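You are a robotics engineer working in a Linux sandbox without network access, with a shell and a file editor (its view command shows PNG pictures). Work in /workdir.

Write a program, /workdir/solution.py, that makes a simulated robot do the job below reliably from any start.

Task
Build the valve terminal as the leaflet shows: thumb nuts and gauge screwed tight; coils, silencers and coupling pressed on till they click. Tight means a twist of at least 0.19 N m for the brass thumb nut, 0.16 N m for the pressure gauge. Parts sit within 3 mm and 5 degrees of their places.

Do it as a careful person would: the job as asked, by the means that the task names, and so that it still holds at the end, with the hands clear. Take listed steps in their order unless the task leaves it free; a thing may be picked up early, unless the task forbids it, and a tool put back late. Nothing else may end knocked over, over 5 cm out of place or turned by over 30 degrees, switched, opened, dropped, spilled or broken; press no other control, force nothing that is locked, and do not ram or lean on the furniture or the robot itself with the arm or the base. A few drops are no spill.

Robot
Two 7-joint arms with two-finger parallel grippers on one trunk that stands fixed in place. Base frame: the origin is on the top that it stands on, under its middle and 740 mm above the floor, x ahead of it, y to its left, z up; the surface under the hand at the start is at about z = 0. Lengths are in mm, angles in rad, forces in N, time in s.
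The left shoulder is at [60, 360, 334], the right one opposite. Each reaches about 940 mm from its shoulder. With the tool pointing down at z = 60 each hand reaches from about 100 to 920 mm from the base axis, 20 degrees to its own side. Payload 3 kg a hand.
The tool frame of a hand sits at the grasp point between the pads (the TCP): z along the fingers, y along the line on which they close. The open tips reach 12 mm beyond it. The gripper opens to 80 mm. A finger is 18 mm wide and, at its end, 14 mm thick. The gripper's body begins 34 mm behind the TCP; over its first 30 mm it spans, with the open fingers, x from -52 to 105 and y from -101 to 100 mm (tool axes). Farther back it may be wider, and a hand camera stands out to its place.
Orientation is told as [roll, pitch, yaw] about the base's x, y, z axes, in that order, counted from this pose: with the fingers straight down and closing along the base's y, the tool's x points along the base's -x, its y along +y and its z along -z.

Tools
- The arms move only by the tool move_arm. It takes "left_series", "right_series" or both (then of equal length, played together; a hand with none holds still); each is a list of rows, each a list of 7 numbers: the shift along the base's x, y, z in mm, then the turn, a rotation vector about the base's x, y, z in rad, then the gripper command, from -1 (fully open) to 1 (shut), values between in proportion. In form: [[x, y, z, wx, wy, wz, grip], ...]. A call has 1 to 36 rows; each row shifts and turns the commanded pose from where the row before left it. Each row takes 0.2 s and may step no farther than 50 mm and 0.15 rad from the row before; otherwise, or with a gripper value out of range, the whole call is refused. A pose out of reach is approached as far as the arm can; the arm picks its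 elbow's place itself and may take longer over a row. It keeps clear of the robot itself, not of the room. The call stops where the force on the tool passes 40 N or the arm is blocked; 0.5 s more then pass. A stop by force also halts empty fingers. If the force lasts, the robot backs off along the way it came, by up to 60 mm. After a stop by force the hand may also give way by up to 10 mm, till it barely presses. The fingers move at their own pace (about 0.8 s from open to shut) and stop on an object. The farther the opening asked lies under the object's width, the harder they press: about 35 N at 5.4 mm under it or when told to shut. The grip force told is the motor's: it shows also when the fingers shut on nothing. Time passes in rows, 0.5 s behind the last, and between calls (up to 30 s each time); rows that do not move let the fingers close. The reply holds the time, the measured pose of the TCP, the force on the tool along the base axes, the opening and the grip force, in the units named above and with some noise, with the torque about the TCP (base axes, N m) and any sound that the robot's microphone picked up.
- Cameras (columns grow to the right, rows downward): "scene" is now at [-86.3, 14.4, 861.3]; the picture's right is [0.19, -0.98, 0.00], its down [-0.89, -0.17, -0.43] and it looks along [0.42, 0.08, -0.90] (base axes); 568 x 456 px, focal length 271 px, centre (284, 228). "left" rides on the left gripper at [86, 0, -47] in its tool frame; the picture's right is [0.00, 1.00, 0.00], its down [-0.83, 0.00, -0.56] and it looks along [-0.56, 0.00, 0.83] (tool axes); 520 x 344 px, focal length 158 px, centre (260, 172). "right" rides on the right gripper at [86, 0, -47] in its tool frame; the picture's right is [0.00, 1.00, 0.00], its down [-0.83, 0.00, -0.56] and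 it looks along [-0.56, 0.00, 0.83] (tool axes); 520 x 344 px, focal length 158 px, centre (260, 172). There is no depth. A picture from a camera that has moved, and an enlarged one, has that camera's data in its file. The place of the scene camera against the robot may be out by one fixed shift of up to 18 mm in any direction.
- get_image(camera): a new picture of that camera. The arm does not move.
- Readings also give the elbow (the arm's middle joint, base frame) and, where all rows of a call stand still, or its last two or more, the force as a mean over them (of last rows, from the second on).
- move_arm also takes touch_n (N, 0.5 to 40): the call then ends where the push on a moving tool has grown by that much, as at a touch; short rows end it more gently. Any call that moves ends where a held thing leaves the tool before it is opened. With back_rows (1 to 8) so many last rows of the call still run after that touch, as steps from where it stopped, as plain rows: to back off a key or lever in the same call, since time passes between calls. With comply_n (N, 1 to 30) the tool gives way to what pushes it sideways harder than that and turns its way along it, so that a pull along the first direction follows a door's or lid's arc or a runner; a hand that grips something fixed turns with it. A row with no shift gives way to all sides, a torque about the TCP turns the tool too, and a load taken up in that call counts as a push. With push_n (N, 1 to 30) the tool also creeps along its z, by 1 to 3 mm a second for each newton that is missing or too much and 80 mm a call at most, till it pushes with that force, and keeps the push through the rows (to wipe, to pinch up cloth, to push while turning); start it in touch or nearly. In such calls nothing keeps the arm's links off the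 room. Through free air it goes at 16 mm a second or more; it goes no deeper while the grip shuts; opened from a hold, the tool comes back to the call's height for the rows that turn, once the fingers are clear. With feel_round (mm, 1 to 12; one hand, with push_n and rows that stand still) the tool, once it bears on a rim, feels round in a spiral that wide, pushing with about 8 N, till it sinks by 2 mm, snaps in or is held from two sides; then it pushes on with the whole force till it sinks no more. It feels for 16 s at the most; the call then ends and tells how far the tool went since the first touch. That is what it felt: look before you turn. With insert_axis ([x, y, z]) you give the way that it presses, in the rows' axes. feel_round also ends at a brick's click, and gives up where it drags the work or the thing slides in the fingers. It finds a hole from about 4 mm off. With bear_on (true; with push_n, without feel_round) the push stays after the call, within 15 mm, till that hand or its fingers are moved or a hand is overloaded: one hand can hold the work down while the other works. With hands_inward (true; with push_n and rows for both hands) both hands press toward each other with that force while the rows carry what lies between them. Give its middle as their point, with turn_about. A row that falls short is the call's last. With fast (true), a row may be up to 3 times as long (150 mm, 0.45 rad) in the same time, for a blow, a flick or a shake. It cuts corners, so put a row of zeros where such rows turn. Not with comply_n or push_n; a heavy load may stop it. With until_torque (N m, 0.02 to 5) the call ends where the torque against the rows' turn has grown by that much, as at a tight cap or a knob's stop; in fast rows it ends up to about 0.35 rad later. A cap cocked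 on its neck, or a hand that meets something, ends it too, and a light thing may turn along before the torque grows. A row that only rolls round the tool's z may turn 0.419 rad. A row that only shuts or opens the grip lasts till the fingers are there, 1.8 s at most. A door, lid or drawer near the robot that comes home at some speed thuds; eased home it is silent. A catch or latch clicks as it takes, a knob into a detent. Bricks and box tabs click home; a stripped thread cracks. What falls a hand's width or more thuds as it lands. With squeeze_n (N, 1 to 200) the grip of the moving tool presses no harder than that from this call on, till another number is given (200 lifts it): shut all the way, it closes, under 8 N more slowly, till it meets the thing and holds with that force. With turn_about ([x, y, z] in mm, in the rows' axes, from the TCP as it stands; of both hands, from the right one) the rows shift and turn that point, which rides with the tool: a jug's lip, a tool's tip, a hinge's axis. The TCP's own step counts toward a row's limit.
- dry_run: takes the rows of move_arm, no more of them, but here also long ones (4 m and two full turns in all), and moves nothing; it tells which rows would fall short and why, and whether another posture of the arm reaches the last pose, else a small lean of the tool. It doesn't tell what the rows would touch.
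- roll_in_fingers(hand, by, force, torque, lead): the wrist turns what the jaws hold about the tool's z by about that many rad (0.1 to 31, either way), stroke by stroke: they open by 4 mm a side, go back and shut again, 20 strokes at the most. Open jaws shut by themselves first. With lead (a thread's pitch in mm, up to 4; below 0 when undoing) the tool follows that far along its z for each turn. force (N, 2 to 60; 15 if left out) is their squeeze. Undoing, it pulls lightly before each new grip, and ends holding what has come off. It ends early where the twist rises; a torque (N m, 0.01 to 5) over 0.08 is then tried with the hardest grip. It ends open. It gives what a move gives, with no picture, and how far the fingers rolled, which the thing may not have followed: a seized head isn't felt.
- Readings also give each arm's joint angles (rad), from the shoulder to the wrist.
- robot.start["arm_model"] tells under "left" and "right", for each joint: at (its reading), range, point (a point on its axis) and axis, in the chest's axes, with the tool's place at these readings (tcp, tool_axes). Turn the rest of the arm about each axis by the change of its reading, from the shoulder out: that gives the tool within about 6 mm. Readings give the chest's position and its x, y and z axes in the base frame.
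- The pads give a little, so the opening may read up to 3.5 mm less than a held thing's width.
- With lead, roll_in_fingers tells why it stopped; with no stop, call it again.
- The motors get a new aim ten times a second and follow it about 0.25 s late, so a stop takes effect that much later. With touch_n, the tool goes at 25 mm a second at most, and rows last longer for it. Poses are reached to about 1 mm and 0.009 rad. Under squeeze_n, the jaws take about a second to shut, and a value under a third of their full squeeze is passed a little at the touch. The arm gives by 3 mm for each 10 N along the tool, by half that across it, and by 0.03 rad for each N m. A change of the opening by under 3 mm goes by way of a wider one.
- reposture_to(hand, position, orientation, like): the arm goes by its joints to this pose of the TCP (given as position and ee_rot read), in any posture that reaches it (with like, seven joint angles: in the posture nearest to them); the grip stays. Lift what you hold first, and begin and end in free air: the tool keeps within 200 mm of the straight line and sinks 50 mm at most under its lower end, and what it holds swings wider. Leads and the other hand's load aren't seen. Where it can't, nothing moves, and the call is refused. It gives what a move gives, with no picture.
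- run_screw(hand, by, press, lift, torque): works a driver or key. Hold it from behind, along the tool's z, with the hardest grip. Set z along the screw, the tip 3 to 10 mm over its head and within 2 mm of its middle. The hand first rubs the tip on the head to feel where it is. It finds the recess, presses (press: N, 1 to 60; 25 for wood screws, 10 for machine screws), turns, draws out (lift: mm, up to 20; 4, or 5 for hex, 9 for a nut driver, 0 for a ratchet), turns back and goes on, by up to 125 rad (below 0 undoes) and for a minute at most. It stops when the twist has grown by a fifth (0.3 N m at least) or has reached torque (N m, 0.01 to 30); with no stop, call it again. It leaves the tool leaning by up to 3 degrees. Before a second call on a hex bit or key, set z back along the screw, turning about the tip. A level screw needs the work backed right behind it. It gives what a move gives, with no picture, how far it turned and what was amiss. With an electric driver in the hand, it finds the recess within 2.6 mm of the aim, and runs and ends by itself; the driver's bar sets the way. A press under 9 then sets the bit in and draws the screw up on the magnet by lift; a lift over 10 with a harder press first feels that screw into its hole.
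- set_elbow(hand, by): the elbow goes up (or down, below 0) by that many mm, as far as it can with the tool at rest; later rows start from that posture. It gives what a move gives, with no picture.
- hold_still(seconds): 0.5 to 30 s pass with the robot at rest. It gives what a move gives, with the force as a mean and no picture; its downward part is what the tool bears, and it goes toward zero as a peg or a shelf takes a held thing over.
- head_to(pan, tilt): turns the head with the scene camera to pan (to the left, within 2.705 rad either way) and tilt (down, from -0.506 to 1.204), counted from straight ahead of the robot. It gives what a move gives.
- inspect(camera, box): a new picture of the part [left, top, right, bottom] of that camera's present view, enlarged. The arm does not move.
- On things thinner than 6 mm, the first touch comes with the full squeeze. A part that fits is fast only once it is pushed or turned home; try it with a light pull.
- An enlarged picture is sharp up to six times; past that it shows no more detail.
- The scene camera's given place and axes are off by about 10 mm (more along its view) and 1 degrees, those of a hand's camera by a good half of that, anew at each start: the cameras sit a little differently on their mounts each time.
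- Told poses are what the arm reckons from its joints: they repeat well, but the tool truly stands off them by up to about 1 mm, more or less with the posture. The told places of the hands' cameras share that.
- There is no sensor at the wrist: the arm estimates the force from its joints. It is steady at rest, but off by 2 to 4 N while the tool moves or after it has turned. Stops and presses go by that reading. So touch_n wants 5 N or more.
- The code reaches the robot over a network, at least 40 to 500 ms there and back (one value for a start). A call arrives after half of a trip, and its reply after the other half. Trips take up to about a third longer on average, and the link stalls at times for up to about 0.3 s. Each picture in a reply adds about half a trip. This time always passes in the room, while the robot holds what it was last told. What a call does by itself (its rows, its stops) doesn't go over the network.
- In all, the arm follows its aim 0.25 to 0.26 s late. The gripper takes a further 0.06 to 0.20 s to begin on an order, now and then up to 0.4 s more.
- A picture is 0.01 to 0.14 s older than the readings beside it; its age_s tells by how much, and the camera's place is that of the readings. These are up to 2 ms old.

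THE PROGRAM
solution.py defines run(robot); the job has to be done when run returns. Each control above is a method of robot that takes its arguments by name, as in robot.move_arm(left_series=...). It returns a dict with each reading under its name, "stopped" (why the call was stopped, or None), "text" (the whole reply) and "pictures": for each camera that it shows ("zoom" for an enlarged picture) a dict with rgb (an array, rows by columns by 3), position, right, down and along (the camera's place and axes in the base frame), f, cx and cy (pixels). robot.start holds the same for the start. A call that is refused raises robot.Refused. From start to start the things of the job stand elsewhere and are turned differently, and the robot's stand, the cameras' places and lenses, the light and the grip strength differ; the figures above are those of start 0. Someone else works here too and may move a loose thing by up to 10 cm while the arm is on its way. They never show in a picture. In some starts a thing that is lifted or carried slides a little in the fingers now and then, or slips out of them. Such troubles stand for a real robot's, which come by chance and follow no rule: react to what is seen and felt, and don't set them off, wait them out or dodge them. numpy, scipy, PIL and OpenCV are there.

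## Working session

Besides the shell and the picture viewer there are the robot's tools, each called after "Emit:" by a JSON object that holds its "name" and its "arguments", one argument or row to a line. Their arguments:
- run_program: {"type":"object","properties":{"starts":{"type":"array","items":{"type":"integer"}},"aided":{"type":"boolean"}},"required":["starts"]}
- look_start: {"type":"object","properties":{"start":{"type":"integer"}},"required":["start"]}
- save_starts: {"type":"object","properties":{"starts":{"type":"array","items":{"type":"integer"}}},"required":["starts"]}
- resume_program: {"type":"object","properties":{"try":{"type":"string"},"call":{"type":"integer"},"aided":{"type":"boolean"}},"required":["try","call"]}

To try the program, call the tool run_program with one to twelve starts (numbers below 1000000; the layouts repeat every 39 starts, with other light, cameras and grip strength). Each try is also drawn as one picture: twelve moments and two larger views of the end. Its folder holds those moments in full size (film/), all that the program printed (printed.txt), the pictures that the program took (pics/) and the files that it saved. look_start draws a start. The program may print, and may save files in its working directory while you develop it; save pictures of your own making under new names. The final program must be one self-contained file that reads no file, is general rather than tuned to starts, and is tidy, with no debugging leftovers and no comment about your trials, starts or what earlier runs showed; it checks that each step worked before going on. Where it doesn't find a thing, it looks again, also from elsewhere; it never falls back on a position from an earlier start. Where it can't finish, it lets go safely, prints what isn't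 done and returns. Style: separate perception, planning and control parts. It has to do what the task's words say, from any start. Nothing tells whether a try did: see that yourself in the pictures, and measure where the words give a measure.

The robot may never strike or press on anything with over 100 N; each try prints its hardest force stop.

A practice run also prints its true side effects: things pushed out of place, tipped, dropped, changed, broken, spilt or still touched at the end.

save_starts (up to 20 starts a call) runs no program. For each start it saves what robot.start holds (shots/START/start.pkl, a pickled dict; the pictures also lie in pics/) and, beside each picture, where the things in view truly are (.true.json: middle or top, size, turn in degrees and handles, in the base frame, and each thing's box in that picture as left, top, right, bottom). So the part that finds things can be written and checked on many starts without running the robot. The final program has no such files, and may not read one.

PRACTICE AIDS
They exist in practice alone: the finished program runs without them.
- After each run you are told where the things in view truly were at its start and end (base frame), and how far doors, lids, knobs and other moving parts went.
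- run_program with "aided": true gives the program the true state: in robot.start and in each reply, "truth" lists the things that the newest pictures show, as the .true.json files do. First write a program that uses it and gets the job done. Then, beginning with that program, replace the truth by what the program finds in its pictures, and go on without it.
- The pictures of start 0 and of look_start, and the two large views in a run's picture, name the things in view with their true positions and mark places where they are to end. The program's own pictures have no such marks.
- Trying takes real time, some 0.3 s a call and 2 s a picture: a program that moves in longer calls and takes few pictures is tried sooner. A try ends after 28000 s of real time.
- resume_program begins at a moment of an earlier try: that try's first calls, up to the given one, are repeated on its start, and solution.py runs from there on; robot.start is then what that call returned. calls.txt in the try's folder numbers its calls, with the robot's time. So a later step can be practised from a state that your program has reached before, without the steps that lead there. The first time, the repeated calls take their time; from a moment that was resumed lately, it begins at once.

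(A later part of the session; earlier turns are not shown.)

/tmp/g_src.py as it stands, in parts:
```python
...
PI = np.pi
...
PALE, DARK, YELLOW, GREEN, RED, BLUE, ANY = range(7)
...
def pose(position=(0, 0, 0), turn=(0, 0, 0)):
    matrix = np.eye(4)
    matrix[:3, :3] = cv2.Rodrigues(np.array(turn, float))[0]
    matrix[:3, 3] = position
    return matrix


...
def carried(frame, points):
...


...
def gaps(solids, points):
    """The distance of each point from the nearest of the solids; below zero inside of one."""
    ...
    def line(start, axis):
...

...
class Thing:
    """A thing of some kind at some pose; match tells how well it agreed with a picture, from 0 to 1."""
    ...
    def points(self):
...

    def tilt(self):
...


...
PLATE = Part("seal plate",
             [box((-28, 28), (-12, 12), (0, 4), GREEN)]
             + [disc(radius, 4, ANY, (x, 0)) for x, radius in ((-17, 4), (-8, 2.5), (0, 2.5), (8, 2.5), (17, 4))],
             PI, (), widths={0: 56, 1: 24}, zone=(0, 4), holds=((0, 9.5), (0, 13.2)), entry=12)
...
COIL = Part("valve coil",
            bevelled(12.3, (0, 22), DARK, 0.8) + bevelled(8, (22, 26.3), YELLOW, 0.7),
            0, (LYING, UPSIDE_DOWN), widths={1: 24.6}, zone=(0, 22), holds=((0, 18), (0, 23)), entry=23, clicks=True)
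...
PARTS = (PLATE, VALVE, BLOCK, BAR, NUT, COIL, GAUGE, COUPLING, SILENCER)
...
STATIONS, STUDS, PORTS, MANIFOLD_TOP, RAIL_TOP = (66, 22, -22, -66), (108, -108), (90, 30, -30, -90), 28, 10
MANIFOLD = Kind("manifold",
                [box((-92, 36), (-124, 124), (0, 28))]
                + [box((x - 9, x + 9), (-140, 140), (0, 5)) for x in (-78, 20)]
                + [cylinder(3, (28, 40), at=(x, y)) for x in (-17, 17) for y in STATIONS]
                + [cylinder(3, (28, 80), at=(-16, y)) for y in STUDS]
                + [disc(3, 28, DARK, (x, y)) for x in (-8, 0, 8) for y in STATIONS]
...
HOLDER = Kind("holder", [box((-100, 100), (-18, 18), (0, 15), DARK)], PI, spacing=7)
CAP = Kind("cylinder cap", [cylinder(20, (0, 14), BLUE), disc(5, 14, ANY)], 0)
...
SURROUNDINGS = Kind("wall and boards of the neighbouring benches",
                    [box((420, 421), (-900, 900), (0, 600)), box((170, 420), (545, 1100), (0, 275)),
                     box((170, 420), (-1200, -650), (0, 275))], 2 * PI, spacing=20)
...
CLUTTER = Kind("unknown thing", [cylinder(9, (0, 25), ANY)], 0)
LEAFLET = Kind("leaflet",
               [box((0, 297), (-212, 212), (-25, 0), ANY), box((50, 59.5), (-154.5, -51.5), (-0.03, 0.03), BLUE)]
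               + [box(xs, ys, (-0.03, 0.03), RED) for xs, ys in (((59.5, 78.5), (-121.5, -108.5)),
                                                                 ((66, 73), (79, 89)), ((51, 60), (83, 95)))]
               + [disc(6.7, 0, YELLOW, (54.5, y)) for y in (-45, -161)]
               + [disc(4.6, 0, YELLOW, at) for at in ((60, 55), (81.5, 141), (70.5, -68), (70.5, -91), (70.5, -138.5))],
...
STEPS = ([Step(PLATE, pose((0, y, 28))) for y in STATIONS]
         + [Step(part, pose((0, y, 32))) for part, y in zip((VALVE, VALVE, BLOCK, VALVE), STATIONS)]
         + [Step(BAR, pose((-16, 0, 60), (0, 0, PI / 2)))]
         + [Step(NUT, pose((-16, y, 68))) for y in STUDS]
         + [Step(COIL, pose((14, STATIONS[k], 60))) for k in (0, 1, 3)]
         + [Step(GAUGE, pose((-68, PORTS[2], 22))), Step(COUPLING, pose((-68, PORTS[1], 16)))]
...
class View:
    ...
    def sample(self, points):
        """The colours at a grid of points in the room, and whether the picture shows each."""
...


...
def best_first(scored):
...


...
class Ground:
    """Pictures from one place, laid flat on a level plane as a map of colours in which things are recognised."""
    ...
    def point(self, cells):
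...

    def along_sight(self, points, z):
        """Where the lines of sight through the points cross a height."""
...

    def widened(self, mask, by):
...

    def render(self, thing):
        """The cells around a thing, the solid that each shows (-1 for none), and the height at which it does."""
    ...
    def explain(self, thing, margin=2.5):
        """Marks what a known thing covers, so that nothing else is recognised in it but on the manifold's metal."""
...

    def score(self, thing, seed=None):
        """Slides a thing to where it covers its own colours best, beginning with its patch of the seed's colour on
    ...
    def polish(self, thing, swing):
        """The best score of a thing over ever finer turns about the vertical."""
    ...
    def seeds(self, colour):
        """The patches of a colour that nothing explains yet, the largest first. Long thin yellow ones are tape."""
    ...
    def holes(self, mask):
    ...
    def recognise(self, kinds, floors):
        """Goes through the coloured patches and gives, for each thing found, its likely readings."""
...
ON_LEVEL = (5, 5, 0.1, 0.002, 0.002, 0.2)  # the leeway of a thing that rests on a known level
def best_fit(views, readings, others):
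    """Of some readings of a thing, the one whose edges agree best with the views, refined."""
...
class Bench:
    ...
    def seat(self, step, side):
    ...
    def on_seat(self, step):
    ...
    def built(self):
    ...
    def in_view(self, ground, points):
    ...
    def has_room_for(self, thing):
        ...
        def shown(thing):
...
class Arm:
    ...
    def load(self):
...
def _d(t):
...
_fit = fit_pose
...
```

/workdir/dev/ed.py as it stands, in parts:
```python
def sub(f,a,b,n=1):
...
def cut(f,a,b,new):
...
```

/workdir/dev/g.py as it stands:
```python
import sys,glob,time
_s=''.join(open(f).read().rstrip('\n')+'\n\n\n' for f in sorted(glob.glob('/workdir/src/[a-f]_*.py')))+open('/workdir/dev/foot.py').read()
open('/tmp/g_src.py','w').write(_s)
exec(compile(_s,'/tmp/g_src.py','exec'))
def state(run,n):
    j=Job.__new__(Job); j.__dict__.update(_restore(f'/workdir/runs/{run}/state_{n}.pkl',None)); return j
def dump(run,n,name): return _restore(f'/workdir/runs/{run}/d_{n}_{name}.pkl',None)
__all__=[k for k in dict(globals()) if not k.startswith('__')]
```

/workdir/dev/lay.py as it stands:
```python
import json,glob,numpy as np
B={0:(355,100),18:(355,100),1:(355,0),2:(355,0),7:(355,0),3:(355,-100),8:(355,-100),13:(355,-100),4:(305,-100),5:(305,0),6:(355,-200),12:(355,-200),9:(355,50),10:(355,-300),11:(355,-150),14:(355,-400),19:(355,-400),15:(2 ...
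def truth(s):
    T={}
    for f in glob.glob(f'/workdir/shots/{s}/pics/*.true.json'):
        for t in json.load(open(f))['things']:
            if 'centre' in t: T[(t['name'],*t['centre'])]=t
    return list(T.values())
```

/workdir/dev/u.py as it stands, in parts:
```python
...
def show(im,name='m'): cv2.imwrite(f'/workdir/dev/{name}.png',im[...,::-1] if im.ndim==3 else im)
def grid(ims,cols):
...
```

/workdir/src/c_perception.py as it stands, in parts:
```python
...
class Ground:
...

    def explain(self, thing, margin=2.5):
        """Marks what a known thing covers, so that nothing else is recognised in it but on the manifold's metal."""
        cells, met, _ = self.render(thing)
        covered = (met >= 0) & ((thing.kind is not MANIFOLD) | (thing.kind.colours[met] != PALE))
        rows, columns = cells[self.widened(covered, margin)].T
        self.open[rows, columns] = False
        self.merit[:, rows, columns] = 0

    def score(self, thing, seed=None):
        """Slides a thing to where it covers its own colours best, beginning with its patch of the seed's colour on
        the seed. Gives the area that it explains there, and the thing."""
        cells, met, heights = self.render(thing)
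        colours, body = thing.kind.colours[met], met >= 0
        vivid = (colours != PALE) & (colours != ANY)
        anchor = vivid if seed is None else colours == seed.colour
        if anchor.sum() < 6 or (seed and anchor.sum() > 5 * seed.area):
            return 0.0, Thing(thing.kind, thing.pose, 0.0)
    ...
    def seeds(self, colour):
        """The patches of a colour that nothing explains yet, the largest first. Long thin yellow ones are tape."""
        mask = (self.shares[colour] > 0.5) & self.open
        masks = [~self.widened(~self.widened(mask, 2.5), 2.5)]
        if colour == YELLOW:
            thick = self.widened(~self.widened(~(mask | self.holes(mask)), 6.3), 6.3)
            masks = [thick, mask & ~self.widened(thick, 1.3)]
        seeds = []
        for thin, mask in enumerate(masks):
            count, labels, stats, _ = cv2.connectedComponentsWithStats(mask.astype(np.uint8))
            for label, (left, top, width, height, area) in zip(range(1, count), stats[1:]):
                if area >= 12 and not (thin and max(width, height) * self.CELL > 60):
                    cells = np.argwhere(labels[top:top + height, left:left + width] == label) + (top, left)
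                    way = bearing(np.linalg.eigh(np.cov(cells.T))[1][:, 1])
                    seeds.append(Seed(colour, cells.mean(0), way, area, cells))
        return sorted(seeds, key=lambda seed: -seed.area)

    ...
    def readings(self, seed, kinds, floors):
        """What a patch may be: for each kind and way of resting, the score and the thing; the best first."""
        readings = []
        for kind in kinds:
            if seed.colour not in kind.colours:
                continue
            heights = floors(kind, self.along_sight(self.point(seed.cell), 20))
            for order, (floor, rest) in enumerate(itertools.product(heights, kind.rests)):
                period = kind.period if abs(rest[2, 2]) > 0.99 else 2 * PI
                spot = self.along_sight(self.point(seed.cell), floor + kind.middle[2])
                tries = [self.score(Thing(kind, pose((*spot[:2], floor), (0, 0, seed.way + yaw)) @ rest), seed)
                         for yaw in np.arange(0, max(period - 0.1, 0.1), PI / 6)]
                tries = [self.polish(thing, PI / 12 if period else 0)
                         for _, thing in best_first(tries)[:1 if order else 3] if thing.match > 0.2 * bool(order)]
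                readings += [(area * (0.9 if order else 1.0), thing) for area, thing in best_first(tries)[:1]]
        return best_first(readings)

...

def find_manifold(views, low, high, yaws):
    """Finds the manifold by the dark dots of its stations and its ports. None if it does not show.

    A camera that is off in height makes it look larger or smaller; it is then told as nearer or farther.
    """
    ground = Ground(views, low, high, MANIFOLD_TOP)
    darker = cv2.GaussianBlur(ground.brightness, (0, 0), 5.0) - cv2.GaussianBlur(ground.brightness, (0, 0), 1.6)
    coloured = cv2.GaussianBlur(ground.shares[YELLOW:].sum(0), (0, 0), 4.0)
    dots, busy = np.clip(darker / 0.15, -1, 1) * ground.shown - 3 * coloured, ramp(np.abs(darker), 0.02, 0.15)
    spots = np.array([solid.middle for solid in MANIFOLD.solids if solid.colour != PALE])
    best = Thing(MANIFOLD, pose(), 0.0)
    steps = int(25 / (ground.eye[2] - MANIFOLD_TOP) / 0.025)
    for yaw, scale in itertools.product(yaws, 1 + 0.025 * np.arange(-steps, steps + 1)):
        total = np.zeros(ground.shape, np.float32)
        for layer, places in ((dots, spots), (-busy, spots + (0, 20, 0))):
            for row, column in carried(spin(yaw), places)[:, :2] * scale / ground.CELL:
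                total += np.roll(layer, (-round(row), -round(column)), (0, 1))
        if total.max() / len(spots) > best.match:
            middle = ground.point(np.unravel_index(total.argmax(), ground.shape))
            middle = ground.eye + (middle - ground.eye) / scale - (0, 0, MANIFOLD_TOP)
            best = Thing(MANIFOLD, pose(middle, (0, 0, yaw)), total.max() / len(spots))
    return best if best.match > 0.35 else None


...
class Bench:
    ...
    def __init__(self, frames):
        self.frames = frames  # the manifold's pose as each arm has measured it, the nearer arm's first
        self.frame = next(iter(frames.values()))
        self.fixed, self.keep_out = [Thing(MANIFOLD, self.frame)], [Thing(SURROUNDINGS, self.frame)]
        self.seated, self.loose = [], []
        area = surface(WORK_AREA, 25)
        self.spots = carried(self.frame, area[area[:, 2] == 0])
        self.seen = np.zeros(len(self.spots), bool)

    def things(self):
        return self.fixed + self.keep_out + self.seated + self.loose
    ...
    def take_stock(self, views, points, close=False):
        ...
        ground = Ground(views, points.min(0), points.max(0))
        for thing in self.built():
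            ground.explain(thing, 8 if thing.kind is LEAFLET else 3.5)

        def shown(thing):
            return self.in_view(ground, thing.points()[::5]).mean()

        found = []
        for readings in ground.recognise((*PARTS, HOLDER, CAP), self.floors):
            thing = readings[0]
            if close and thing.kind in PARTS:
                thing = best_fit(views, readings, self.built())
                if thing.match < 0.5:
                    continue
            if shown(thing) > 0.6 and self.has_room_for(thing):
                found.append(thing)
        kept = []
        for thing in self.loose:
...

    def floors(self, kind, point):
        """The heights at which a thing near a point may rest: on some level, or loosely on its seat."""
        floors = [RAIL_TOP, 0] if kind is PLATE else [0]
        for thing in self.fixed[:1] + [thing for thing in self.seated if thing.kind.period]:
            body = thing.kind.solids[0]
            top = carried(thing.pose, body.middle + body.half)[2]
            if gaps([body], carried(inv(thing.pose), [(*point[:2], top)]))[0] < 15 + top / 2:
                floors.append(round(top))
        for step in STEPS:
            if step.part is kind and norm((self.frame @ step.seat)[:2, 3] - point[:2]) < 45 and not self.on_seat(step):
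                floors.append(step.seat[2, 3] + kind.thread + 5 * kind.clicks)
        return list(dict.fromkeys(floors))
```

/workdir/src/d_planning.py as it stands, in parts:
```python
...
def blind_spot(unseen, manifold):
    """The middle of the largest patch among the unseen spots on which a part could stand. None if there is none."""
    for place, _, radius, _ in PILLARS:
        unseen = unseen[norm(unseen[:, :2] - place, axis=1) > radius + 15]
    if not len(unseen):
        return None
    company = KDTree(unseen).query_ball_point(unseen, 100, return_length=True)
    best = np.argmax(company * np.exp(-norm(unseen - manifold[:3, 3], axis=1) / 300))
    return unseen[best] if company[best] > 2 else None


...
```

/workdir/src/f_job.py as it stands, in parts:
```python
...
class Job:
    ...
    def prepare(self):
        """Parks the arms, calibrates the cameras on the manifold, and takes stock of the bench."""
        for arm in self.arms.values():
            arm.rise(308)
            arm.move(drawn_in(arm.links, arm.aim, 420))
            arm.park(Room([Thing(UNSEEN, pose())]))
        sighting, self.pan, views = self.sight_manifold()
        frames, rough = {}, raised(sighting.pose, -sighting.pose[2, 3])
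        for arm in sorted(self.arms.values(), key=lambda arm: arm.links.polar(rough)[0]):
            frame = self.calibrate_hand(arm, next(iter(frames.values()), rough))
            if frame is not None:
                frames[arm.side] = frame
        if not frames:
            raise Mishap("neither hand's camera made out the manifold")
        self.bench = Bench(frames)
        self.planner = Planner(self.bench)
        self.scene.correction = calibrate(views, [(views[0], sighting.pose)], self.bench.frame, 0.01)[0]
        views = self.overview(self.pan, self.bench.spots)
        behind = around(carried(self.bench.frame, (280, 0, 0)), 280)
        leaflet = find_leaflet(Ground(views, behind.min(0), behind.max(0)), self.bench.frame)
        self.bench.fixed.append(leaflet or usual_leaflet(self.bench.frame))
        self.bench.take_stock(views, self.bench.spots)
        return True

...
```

View /workdir/dev/m.png

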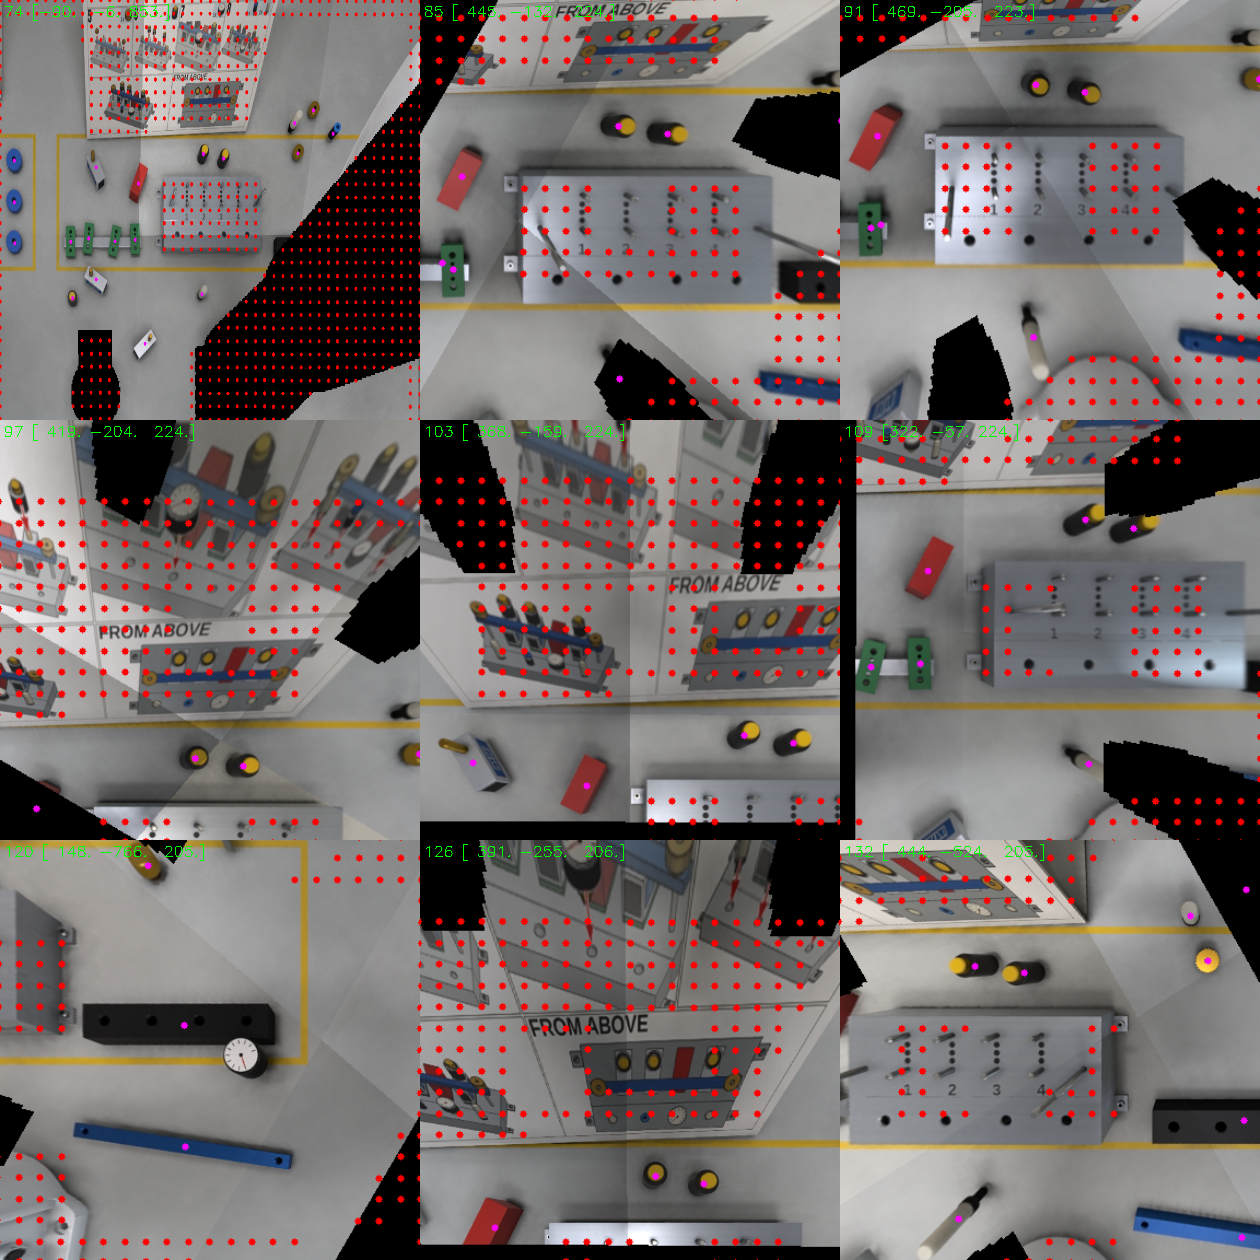

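```bash
cd /workdir/dev && export OMP_NUM_THREADS=1 OPENBLAS_NUM_THREADS=1 && cat > t32.py <<'E'
import lay,numpy as np,cv2
from u import show
ims=[]
for rel in (0,1):
    im=np.full((450,750,3),255,np.uint8)
    for g in range(-700,701,100):
        cv2.line(im,(375-g//2,0),(375-g//2,450),(220,)*3); 
    for g in range(-100-300*rel,701-300*rel,100):
        y=400-150*rel-g//2; cv2.line(im,(0,y),(750,y),(220,)*3); cv2.putText(im,str(g),(0,y),0,.4,(0,0,0))
    for n in range(20):
        for t in lay.truth(n):
            c={'plate':(0,160,0),'valve':(100,100,255),'block':(255,0,0),'bar':(0,0,160),'nut':(200,160,0),'coil':(0,0,0),'gauge':(255,0,255),'silencer':(120,120,120),'coupling':(0,200,200)}.get(t['name'].split()[-1])
            if c:
                p=np.array(t['centre'][:2])-rel*np.array(lay.B[n]); cv2.circle(im,(int(375-p[1]/2),int(400-150*rel-p[0]/2)),3,c,-1 if t['tilt']<30 else 1)
    ims.append(im)
show(np.vstack(ims))
E
python t32.py && echo ok
```

```text
ok
```

View /workdir/dev/m.png

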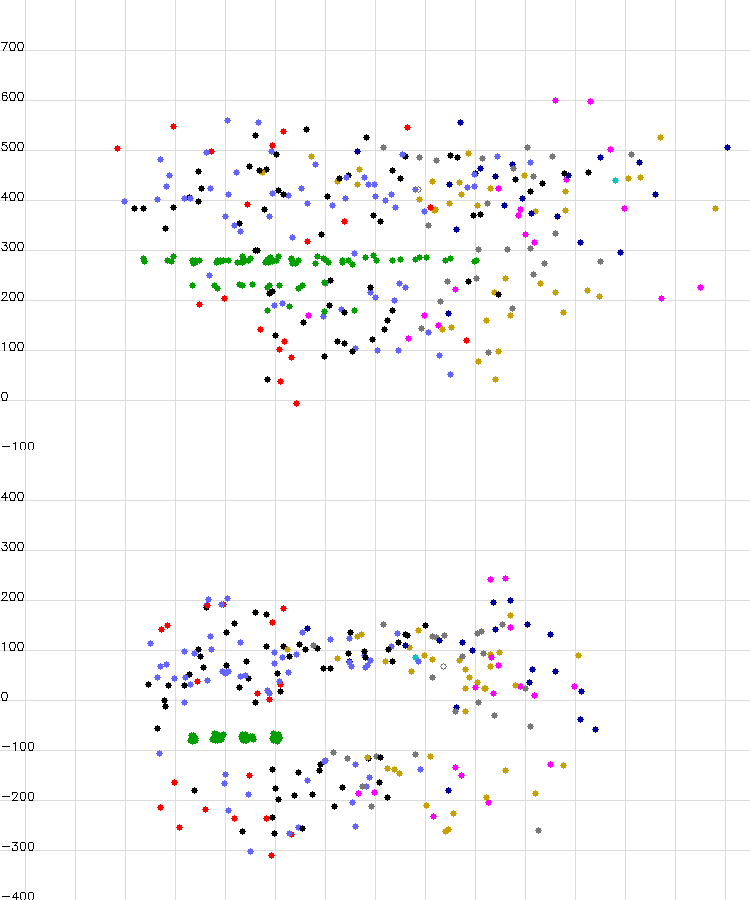

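```bash
cd /workdir/dev && export OMP_NUM_THREADS=1 OPENBLAS_NUM_THREADS=1 && cat ed.py | head -20; cat > t33.py <<'E'
# readings + edge fits on all lookout dumps
from g import *
import lay,glob,pickle
out=[]
for s in map(int,sys.argv[1:]):
    run=f'019_start{s}'; T=[(x['name'].split()[-1],np.array(x['centre'][:2]),x['tilt']) for x in lay.truth(s-39)]
    T+=[(t.kind.name.split()[-1],t.middle[:2],0) for t in state(run,0).bench.loose if t.match>.7 and t.tilt()<.1 and t.kind is not COIL]
    ns=sorted(int(f.split('_')[-2]) for f in glob.glob(f'/workdir/runs/{run}/d_*_stock.pkl'))
    for n in ns:
        b,views,pts=dump(run,n,'stock')[:3]
        G=Ground(views,pts.min(0),pts.max(0))
        for t in b.built(): G.explain(t,8 if t.kind is LEAFLET else 3.5)
        for R in G.recognise((*PARTS,HOLDER,CAP),b.floors):
            t=R[0]
            if t.kind in PARTS and b.in_view(G,t.points()[::5]).mean()>.6 and b.has_room_for(t):
                f=best_fit(views,R,b.built())
                ok=lambda t:any(k==t.kind.name.split()[-1] and norm(p-t.middle[:2])<10 and abs(np.degrees(t.tilt())-tl)<20 for k,p,tl in T)
                out.append((s,n,n==ns[0],_d(t),ok(t),t.match,_d(f),ok(f),f.match))
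pickle.dump(out,open(f'/tmp/t33_{sys.argv[1]}.pkl','wb'))
E
(python t33.py 39 40 41 43 44 45 46 47 48 & python t33.py 49 50 51; wait); cat > t34.py <<'E'
import pickle,numpy as np
O=pickle.load(open('/tmp/t33_39.pkl','rb'))+pickle.load(open('/tmp/t33_49.pkl','rb'))
for scene in (1,0):
    S=[o for o in O if o[2]==scene]; print('scene',scene,len(S))
    for ok in (1,0):
        print(ok,'colour',np.histogram([o[5] for o in S if o[4]==ok],np.arange(0,1.11,.1))[0],'edge',np.histogram([o[8] for o in S if o[7]==ok],np.arange(0,1.11,.1))[0])
    for o in S:
        if (not o[7] and o[8]>.45) or (o[7] and o[8]<.5) or (o[4] and not o[7]): print(o[0],o[1],o[3],o[4],'|',o[6],o[7])
E
python t34.py
```

```text
def sub(f,a,b,n=1):
    f='/workdir/'+f if '/' in f else '/workdir/src/'+f
    s=open(f).read(); assert s.count(a)>=1,(f,a); open(f,'w').write(s.replace(a,b) if n==0 else s.replace(a,b,n))
def cut(f,a,b,new):
    "replace from a up to (not including) b"
    f='/workdir/'+f if '/' in f else '/workdir/src/'+f
    s=open(f).read(); i=s.index(a); j=s.index(b,i+1) if b else len(s); open(f,'w').write(s[:i]+new+s[j:])
A,B,C,D,E,F='a_geometry.py','b_things.py','c_perception.py','d_planning.py','e_control.py','f_job.py'
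scene 1 205
1 colour [ 0  0  0  0  3 12 17 49 69 49  0] edge [ 0  0  0  0  0  2 21 53 68 51  4]
0 colour [0 0 0 0 1 1 1 1 1 1 0] edge [0 0 0 0 1 0 0 1 3 1 0]
43 77 silencer(193.0,19.7,0.0 y94.6 t0.0 m0.62) False | silencer(192.9,19.7,-0.0 y93.4 t0.0 m0.86) False
45 73 coil(238.1,-186.3,0.0 y146.9 t0.0 m0.76) True | coil(226.6,-179.3,28.0 y133.0 t0.0 m0.75) False
45 73 silencer(177.6,-93.3,0.0 y69.2 t0.0 m0.72) False | silencer(177.3,-93.2,-0.0 y76.4 t0.0 m0.80) False
47 74 silencer(232.9,-152.8,0.0 y87.5 t0.0 m0.50) False | silencer(232.6,-152.8,-0.0 y85.5 t0.0 m0.90) False
50 71 nut(243.8,-260.4,0.0 y161.9 t0.0 m0.86) True | nut(232.8,-251.6,28.0 y150.4 t0.0 m0.91) False
scene 0 297
1 colour [ 0  0  0  0  4  4 12 41 73 82  3] edge [  0   0   0   0   0   1   4  30  64 109  11]
0 colour [ 0  0  0  0 30 25 11  5  7  0  0] edge [ 0  7 15 18  9  7  6  8  5  3  0]
40 82 coupling(273.4,73.0,8.5 y175.5 t90.0 m0.47) False | silencer(243.4,70.1,9.0 y31.2 t90.0 m0.56) False
45 84 silencer(178.8,-93.2,0.0 y-178.6 t0.0 m0.79) False | silencer(178.2,-92.9,-0.0 y-175.7 t0.0 m0.96) False
45 96 silencer(321.9,-361.1,9.0 y-5.6 t90.0 m0.59) False | silencer(322.7,-359.6,9.0 y-7.8 t90.0 m0.49) False
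45 96 silencer(178.6,-93.3,0.0 y-177.1 t0.0 m0.85) False | silencer(178.2,-93.2,-0.0 y-174.3 t0.0 m0.95) False
45 120 silencer(178.1,-93.7,0.0 y172.4 t0.0 m0.61) False | silencer(177.6,-93.6,-0.0 y171.8 t0.0 m0.81) False
47 85 nut(439.7,-75.6,12.3 y102.3 t90.0 m0.48) False | nut(439.9,-75.6,12.3 y-78.2 t90.0 m0.63) False
47 85 silencer(232.1,-150.7,0.0 y163.4 t0.0 m0.55) False | silencer(232.4,-151.0,-0.0 y165.8 t0.0 m0.76) False
47 91 silencer(232.2,-150.6,0.0 y169.5 t0.0 m0.65) False | silencer(232.4,-151.1,-0.0 y171.6 t0.0 m0.87) False
47 97 nut(221.0,29.0,12.3 y-36.3 t90.0 m0.47) False | nut(220.4,32.8,12.4 y141.2 t90.0 m0.47) False
47 109 silencer(231.8,-151.1,0.0 y-159.3 t0.0 m0.63) False | silencer(232.1,-151.3,-0.0 y-167.5 t0.0 m0.91) False
47 121 silencer(266.1,-139.4,37.0 y-161.1 t90.0 m0.43) False | silencer(244.3,-145.7,9.0 y-151.0 t90.0 m0.51) False
48 113 valve(173.8,40.8,0.0 y71.2 t0.0 m0.64) False | valve(173.7,41.2,-0.0 y70.1 t0.0 m0.47) False
48 113 silencer(385.5,-67.0,37.0 y144.9 t90.0 m0.50) False | silencer(421.4,-91.5,9.0 y-32.4 t90.0 m0.75) False
48 176 plate(281.6,360.3,10.0 y-177.8 t0.0 m0.74) True | plate(286.2,344.0,0.0 y179.2 t0.0 m0.81) False
48 176 plate(281.5,416.6,10.0 y179.8 t0.0 m0.77) True | plate(285.9,402.1,0.0 y-179.8 t0.0 m0.86) False
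48 176 plate(282.5,309.1,10.0 y-164.0 t0.0 m0.74) True | plate(286.3,291.9,0.0 y-165.0 t0.0 m0.75) False
48 176 coil(240.4,495.7,0.0 y99.0 t0.0 m0.81) False | coil(240.3,495.5,-0.0 y109.0 t0.0 m0.77) False
49 91 plate(285.9,-102.7,10.0 y-179.1 t0.0 m0.84) True | plate(275.7,-97.9,0.0 y-176.8 t0.0 m0.70) False
49 162 coil(427.2,-278.7,12.3 y6.6 t90.0 m0.68) False | coil(426.9,-279.6,12.3 y28.4 t90.0 m0.48) False
50 82 gauge(228.7,-59.8,46.0 y-1.7 t90.0 m0.52) False | gauge(279.4,-57.0,18.0 y-178.5 t90.0 m0.60) False
50 106 bar(477.7,-192.8,0.0 y58.6 t0.0 m0.82) False | bar(478.6,-189.0,-0.0 y58.5 t0.0 m0.59) False
50 124 nut(235.1,-256.5,12.3 y-10.4 t90.0 m0.46) False | nut(236.4,-258.0,12.4 y176.3 t90.0 m0.82) False
50 124 bar(457.4,-223.3,0.0 y58.6 t0.0 m0.82) False | bar(456.5,-224.6,-0.0 y58.7 t0.0 m0.74) False
50 150 bar(472.8,-199.5,0.0 y59.0 t0.0 m0.85) False | bar(472.5,-198.7,-0.0 y58.5 t0.0 m0.57) False
51 85 coil(284.1,-370.8,12.3 y-144.8 t90.0 m0.48) False | coil(285.7,-373.8,12.3 y12.3 t90.0 m0.53) False
51 85 silencer(265.5,-177.6,37.0 y-130.9 t90.0 m0.52) False | silencer(250.3,-195.6,9.0 y-137.9 t90.0 m0.69) False
51 85 silencer(266.0,-130.4,37.0 y-154.0 t90.0 m0.47) False | silencer(248.5,-137.4,9.0 y30.1 t90.0 m0.57) False
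51 91 nut(541.2,-42.3,12.3 y98.1 t90.0 m0.73) False | nut(539.3,-42.3,12.3 y-73.5 t90.0 m0.71) False
51 91 valve(558.9,-293.0,12.0 y-126.4 t90.0 m0.81) False | nut(533.0,-278.3,12.4 y54.4 t90.0 m0.65) False
51 97 silencer(246.0,-144.7,9.0 y174.0 t90.0 m0.54) False | silencer(248.8,-145.4,9.0 y173.1 t90.0 m0.67) False
51 97 silencer(248.4,-200.0,9.0 y-158.3 t90.0 m0.52) False | silencer(252.1,-201.0,9.0 y10.8 t90.0 m0.71) False
51 109 gauge(270.6,-355.2,0.0 y168.1 t0.0 m0.47) False | gauge(271.2,-353.4,-0.0 y172.6 t0.0 m0.65) False
51 109 silencer(246.0,-132.2,9.0 y-121.4 t90.0 m0.48) False | silencer(242.0,-134.3,9.0 y70.8 t90.0 m0.55) False
```

```bash
cd /workdir/dev && export OMP_NUM_THREADS=1 OPENBLAS_NUM_THREADS=1 && cat > e1.py <<'E'
from ed import *
cut(C,'    def explain(self','    def score(self','''    def explain(self, thing, margin=2.5):
        """Marks what a known thing covers, so that nothing else is recognised in it but on the manifold's bare top."""
        cells, met, heights = self.render(thing)
        bare = (thing.kind is MANIFOLD) & (met == 0) & (heights > MANIFOLD_TOP - 0.5)
        rows, columns = cells[self.widened((met >= 0) & self.widened(~bare, 1.3), margin)].T
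        self.open[rows, columns] = False
        self.merit[:, rows, columns] = 0

''')
sub(C,'''        masks = [~self.widened(~self.widened(mask, 2.5), 2.5)]
        if colour == YELLOW:
            thick = self.widened(~self.widened(~(mask | self.holes(mask)), 6.3), 6.3)
''','''        masks = [~self.widened(~self.widened(mask, 2.5), 2.5)]
        if colour == YELLOW:
            thick = self.widened(~self.widened(~(mask | self.holes(mask)), 6.3), 6.3)
''')
cut(C,'            heights = floors(kind','def find_manifold','''            heights = floors(kind, self.along_sight(self.point(seed.cell), 20), 30)
            for order, (floor, rest) in enumerate(itertools.product(heights, kind.rests)):
                period = kind.period if abs(rest[2, 2]) > 0.99 else 2 * PI
                spot = self.along_sight(self.point(seed.cell), floor + kind.middle[2])
                tries = [self.score(Thing(kind, pose((*spot[:2], floor), (0, 0, seed.way + yaw)) @ rest), seed)
                         for yaw in np.arange(0, max(period - 0.1, 0.1), PI / 6)]
                tries = [self.polish(thing, PI / 12 if period else 0)
                         for _, thing in best_first(tries)[:1 if order else 3] if thing.match > 0.2 * bool(order)]
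                readings += [(area * (0.9 if order else 1.0), thing) for area, thing in best_first(tries)[:1]
                             if thing.match > (0.5 if order else 0.42) and floor in floors(kind, thing.middle, 0)]
        return best_first(readings)

    def recognise(self, kinds, floors, known):
        """Checks the known things, then goes through the coloured patches. Gives the likely readings of each find."""
        found, strange = [], {}
        for thing in known:
            again = self.polish(thing, 0.04 * bool(thing.kind.period))[1]
            if again.match > 0.72 and norm(again.middle - thing.middle) < 6:
                found.append([again])
                self.explain(again)
        for colour in (GREEN, RED, YELLOW, BLUE, DARK, DARK, YELLOW):
            for seed in self.seeds(colour)[:25]:
                if self.open[tuple(seed.cells.T)].mean() < 0.4 or tuple(seed.cell) in strange:
                    continue
                readings = self.readings(seed, kinds, floors)
                if readings:
                    found.append([thing for area, thing in readings if area > 0.7 * readings[0][0]])
                    self.explain(readings[0][1])
                else:
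                    strange[tuple(seed.cell)] = seed
        for seed in strange.values():
            shadow = seed.colour == DARK and np.median(self.brightness[tuple(seed.cells.T)]) > np.log(0.47)
            if seed.area > 60 and seed.colour != YELLOW and self.open[tuple(seed.cells.T)].mean() > 0.6 and not shadow:
                found.append([Thing(CLUTTER, pose((*self.along_sight(self.point(seed.cell), 10)[:2], 0)), 0.0)])
        return found


''')
cut(C,'    def floors(self',None,'''    def floors(self, kind, point, slack):
        """The heights at which a thing within some slack of a point may rest: on a level, or loosely on its seat."""
        floors = [RAIL_TOP, 0] if kind is PLATE else [0]
        for thing in self.fixed[:1] + [thing for thing in self.seated if thing.kind.period]:
            body = thing.kind.solids[0]
            top = carried(thing.pose, body.middle + body.half)[2]
            if gaps([body], carried(inv(thing.pose), [(*point[:2], top)]))[0] < 5 + slack * top / 40:
                floors.append(round(top))
        for step in STEPS:
            near = norm((self.frame @ step.seat)[:2, 3] - point[:2]) < 15 + slack
            if step.part is kind and near and not self.on_seat(step):
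                floors.append(step.seat[2, 3] + kind.thread + 5 * kind.clicks)
        return list(dict.fromkeys(floors))
''')
sub(C,'''        self.fixed, self.keep_out = [Thing(MANIFOLD, self.frame)], [Thing(SURROUNDINGS, self.frame)]
        self.seated, self.loose = [], []
''','''        self.fixed, self.keep_out, self.seated, self.loose = [], [Thing(SURROUNDINGS, self.frame)], [], []
''')
sub(C,'''        self.seen = np.zeros(len(self.spots), bool)

''','''        self.fix(Thing(MANIFOLD, self.frame))

    def fix(self, thing):
        """Notes a thing that stays where it is. No part is looked for under it."""
        self.fixed.append(thing)
        self.spots = self.spots[KDTree(thing.points()[:, :2]).query(self.spots[:, :2])[0] > 15]
        self.seen = np.zeros(len(self.spots), bool)

''')
sub(C,'''        for readings in ground.recognise((*PARTS, HOLDER, CAP), self.floors):
''','''        known = [thing for thing in self.loose if thing.match > 0.6 and shown(thing) > 0.6]
        for readings in ground.recognise((*PARTS, HOLDER, CAP), self.floors, known):
''')
sub(F,'self.bench.fixed.append(leaflet or','self.bench.fix(leaflet or')
sub(D,'''company * np.exp(-norm(unseen - manifold[:3, 3], axis=1) / 300))''','''company * np.exp(-norm((unseen - manifold[:3, 3]) / (250, 450, 1), axis=1) ** 2))''')
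sub('dev/t33.py','b.floors)','b.floors,[])')
E
python e1.py; (python t33.py 39 40 41 43 44 45 46 47 48 & python t33.py 49 50 51; wait); python t34.py | cut -c1-170
```

```text
scene 1 207
1 colour [ 0  0  0  0  3 12 17 50 69 51  0] edge [ 0  0  0  0  0  2 21 54 68 53  4]
0 colour [0 0 0 0 1 2 0 2 0 0 0] edge [0 0 0 0 1 0 0 0 4 0 0]
40 72 silencer(301.9,-275.1,0.0 y71.5 t0.0 m0.71) False | silencer(301.8,-274.6,-0.0 y71.5 t0.0 m0.81) False
43 77 silencer(193.0,19.7,0.0 y94.6 t0.0 m0.54) False | silencer(192.9,19.7,-0.0 y93.4 t0.0 m0.86) False
45 73 silencer(177.6,-93.3,0.0 y69.2 t0.0 m0.72) False | silencer(177.3,-93.2,-0.0 y76.4 t0.0 m0.80) False
47 74 silencer(232.9,-152.8,0.0 y87.5 t0.0 m0.50) False | silencer(232.6,-152.8,-0.0 y85.5 t0.0 m0.90) False
scene 0 298
1 colour [ 0  0  0  0  4  5 15 40 78 83  5] edge [  0   0   0   0   0   1   5  31  65 113  13]
0 colour [ 0  0  0  0  8 34 13  5  8  0  0] edge [ 0  8 20 11  6  4  6  7  4  4  0]
45 84 silencer(178.8,-93.2,0.0 y-178.6 t0.0 m0.79) False | silencer(178.2,-92.9,-0.0 y-175.7 t0.0 m0.96) False
45 96 silencer(178.6,-93.3,0.0 y-177.1 t0.0 m0.85) False | silencer(178.2,-93.2,-0.0 y-174.3 t0.0 m0.95) False
45 120 silencer(178.1,-93.7,0.0 y172.4 t0.0 m0.61) False | silencer(177.6,-93.6,-0.0 y171.8 t0.0 m0.81) False
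47 85 silencer(232.1,-150.7,0.0 y163.4 t0.0 m0.55) False | silencer(232.4,-151.0,-0.0 y165.8 t0.0 m0.76) False
47 91 silencer(232.2,-150.6,0.0 y169.5 t0.0 m0.65) False | silencer(232.4,-151.1,-0.0 y171.6 t0.0 m0.87) False
47 109 silencer(231.8,-151.1,0.0 y-159.3 t0.0 m0.63) False | silencer(232.1,-151.3,-0.0 y-167.5 t0.0 m0.91) False
47 121 silencer(248.3,-148.6,9.0 y-166.0 t90.0 m0.50) False | silencer(244.8,-146.8,9.0 y-153.1 t90.0 m0.51) False
48 113 valve(173.8,40.8,0.0 y71.2 t0.0 m0.64) False | valve(173.7,41.2,-0.0 y70.1 t0.0 m0.47) False
48 176 plate(281.6,360.3,10.0 y-177.8 t0.0 m0.74) True | plate(286.2,344.0,0.0 y179.2 t0.0 m0.81) False
48 176 plate(281.5,416.6,10.0 y179.8 t0.0 m0.77) True | plate(285.9,402.1,0.0 y-179.8 t0.0 m0.86) False
48 176 plate(282.5,309.1,10.0 y-164.0 t0.0 m0.74) True | plate(286.3,291.9,0.0 y-165.0 t0.0 m0.75) False
48 176 coil(240.4,495.7,0.0 y99.0 t0.0 m0.81) False | coil(240.3,495.5,-0.0 y109.0 t0.0 m0.77) False
49 91 plate(285.9,-102.7,10.0 y-179.1 t0.0 m0.84) True | plate(275.7,-97.9,0.0 y-176.8 t0.0 m0.70) False
49 162 coil(427.2,-278.7,12.3 y6.6 t90.0 m0.68) False | coil(426.9,-279.6,12.3 y28.4 t90.0 m0.48) False
50 82 gauge(279.5,-57.7,18.0 y178.1 t90.0 m0.58) False | coil(258.2,-61.3,26.3 y-99.0 t180.0 m0.61) False
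50 88 coil(259.7,-60.0,12.3 y97.8 t90.0 m0.55) False | coil(258.8,-48.3,26.3 y-89.5 t180.0 m0.55) False
50 106 bar(475.7,-195.1,0.0 y57.8 t0.0 m0.84) False | bar(472.8,-198.6,-0.0 y58.6 t0.0 m0.63) False
50 124 bar(457.4,-223.3,0.0 y58.6 t0.0 m0.82) False | bar(456.5,-224.6,-0.0 y58.7 t0.0 m0.74) False
50 140 nut(232.9,-552.2,0.0 y56.0 t0.0 m0.89) False | nut(232.8,-552.2,-0.0 y56.0 t0.0 m0.95) False
50 150 bar(472.8,-199.5,0.0 y59.0 t0.0 m0.85) False | bar(472.5,-198.7,-0.0 y58.5 t0.0 m0.57) False
51 85 gauge(275.9,-361.8,0.0 y117.7 t0.0 m0.42) False | gauge(276.9,-361.1,-0.0 y117.8 t0.0 m0.46) False
51 85 silencer(249.5,-195.3,9.0 y-130.7 t90.0 m0.70) False | silencer(250.3,-195.8,9.0 y-138.2 t90.0 m0.68) False
51 85 silencer(249.3,-138.3,9.0 y-153.1 t90.0 m0.61) False | silencer(249.2,-137.8,9.0 y29.2 t90.0 m0.53) False
51 91 nut(541.2,-42.3,12.3 y98.1 t90.0 m0.73) False | nut(539.3,-42.3,12.3 y-73.5 t90.0 m0.71) False
51 91 valve(558.9,-293.0,12.0 y-126.4 t90.0 m0.81) False | nut(533.0,-278.3,12.4 y54.4 t90.0 m0.65) False
51 97 silencer(246.7,-146.5,9.0 y168.1 t90.0 m0.56) False | silencer(248.8,-145.4,9.0 y176.1 t90.0 m0.67) False
51 97 silencer(248.5,-200.7,9.0 y-163.4 t90.0 m0.60) False | silencer(252.1,-201.1,9.0 y12.3 t90.0 m0.71) False
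51 109 gauge(270.7,-354.7,0.0 y170.0 t0.0 m0.58) False | gauge(271.2,-353.4,-0.0 y175.1 t0.0 m0.66) False
```

```bash
cd /workdir/dev && export OMP_NUM_THREADS=1 OPENBLAS_NUM_THREADS=1 && cat > t35.py <<'E'
from g import *
from u import show,grid
ims=[]
for a in sys.argv[1:]:
    run,n,x,y=a.split(','); c=np.array([float(x),float(y),10])
    b,views,pts=dump(run if '_' in run else f'019_start{run}',int(n),'stock')[:3]
    G=Ground(views,pts.min(0),pts.max(0)); c=G.along_sight(c,0)
    P=c+np.stack([*np.meshgrid(-np.arange(-90,90,.6),-np.arange(-90,90,.6),indexing='ij'),np.zeros((300,300))],-1); im=np.zeros((300,300,3),np.float32)
    for v in views:
        k,s=v.sample(P); im[s]=k[s]
    im=np.ascontiguousarray(np.clip(im*140,0,255).astype(np.uint8))
    cv2.putText(im,f'{run[-2:]} {n} {G.eye.round()}',(3,16),0,.45,(0,255,0),1); ims.append(im)
show(grid(ims,min(4,len(ims))))
E
python t35.py 50,82,233,-48 50,88,233,-48 51,85,240,-170 51,97,240,-170 48,113,174,41 51,109,271,-354 51,91,541,-42 47,121,232,-150 && echo ok
```

```text
ok
```

View /workdir/dev/m.png

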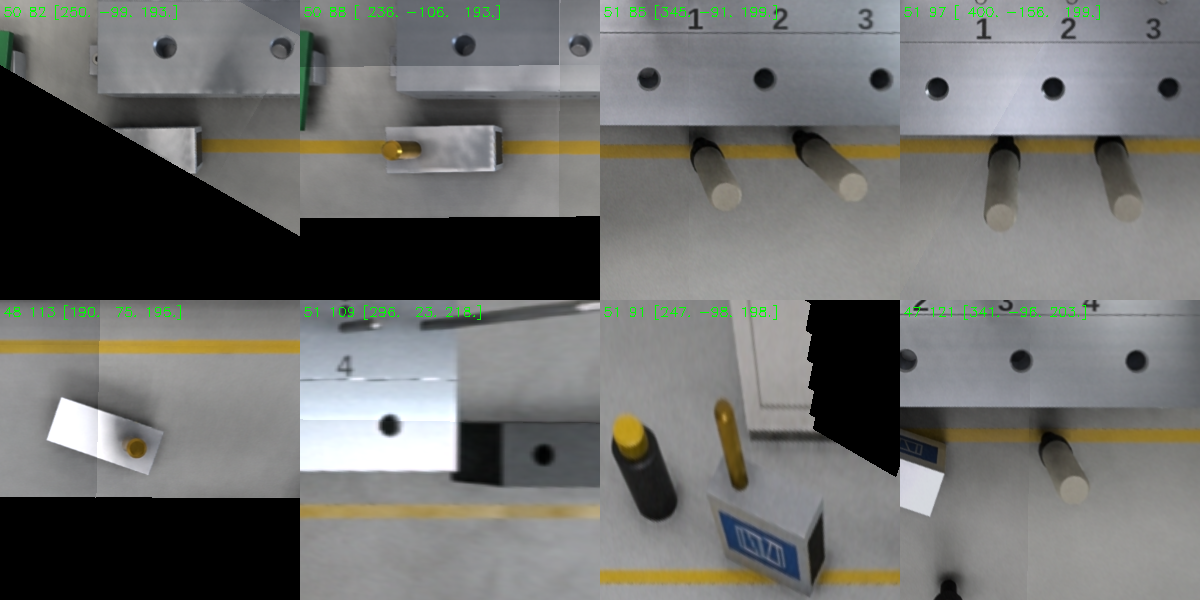

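```bash
cd /workdir/dev && export OMP_NUM_THREADS=1 OPENBLAS_NUM_THREADS=1 && cat > t36.py <<'E'
from g import *
for a in sys.argv[1:]:
    run,n,x,y=a.split(','); c=np.array([float(x),float(y),10])
    b,views,pts=dump(run if '_' in run else f'019_start{run}',int(n),'stock')[:3]
    G=Ground(views,pts.min(0),pts.max(0))
    for t in b.built(): G.explain(t,8 if t.kind is LEAFLET else 3.5)
    for col in (YELLOW,BLUE,DARK):
      for seed in G.seeds(col):
        p=G.along_sight(G.point(seed.cell),10)
        if norm(p-c)<45:
            print(a,'seed',col,p.round(),seed.area)
            for area,t in G.readings(seed,PARTS,b.floors)[:5]: print('    ',round(area),_d(t),_d(_fit(views,t,ON_LEVEL,b.built())))
E
python t36.py 51,85,240,-170 51,97,240,-170 47,121,232,-150 50,88,233,-48 48,113,174,41; python -c "
import lay
print([(t['name'],t['centre'],t['yaw']) for n in (12,9) for t in lay.truth(n) if 'silencer' in t['name'] or 'solenoid' in t['name']])"
```

```text
51,85,240,-170 seed 2 [ 239. -175.   10.] 222
51,85,240,-170 seed 1 [ 242. -204.   10.] 239
     164 silencer(249.5,-195.3,9.0 y-130.7 t90.0 m0.70) silencer(250.3,-195.8,9.0 y-138.2 t90.0 m0.68)
51,85,240,-170 seed 1 [ 241. -144.   10.] 234
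     134 silencer(249.3,-138.3,9.0 y-153.1 t90.0 m0.61) silencer(249.2,-137.8,9.0 y29.2 t90.0 m0.53)
51,97,240,-170 seed 2 [ 242. -173.   10.] 190
51,97,240,-170 seed 1 [ 234. -143.   10.] 208
     126 silencer(246.7,-146.5,9.0 y168.1 t90.0 m0.56) silencer(248.8,-145.4,9.0 y176.1 t90.0 m0.67)
51,97,240,-170 seed 1 [ 237. -204.   10.] 184
     133 silencer(248.5,-200.7,9.0 y-163.4 t90.0 m0.60) silencer(252.1,-201.1,9.0 y12.3 t90.0 m0.71)
47,121,232,-150 seed 1 [ 239. -150.   10.] 267
     115 silencer(248.3,-148.6,9.0 y-166.0 t90.0 m0.50) silencer(244.8,-146.8,9.0 y-153.1 t90.0 m0.51)
     43 silencer(231.9,-152.1,0.0 y-166.0 t0.0 m0.45) silencer(232.9,-151.7,-0.0 y-166.0 t0.0 m0.72)
50,88,233,-48 seed 1 [253. -52.  10.] 342
     143 coil(259.7,-60.0,12.3 y97.8 t90.0 m0.55) coil(259.4,-58.7,12.3 y88.6 t90.0 m0.37)
     136 coil(256.8,-50.1,26.3 y-89.7 t180.0 m0.53) coil(258.8,-48.3,26.3 y-89.5 t180.0 m0.55)
     105 silencer(251.5,-53.0,9.0 y75.3 t90.0 m0.66) silencer(250.0,-52.5,9.0 y70.2 t90.0 m0.22)
     95 coupling(235.9,-41.8,8.5 y0.3 t90.0 m0.63) coupling(235.1,-42.1,8.5 y3.2 t90.0 m0.30)
50,88,233,-48 seed 1 [235. -75.  10.] 45
48,113,174,41 seed 2 [175.  49.  10.] 74
     69 valve(173.8,40.8,0.0 y71.2 t0.0 m0.64) valve(173.7,41.2,-0.0 y70.1 t0.0 m0.47)
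48,113,174,41 seed 1 [192.  50.  10.] 22
[('solenoid valve', [491.0, -54.0, 26.0], -25.0), ('solenoid valve', [488.0, -244.0, 26.0], 170.0), ('solenoid valve', [425.0, -184.0, 26.0], 151.0), ('silencer', [238.0, -144.0, 23.0], -58.0), ('silencer', [243.0, -203.0, 23.0], -1.0), ('solenoid valve', [182.0, 68.0, 26.0], 161.0), ('solenoid valve', [449.0, 412.0, 26.0], 95.0), ('solenoid valve', [194.0, 186.0, 26.0], -99.0), ('silencer', [422.0, -87.0, 9.0], 91.0), ('silencer', [485.0, -89.0, 23.0], -144.0)]
```

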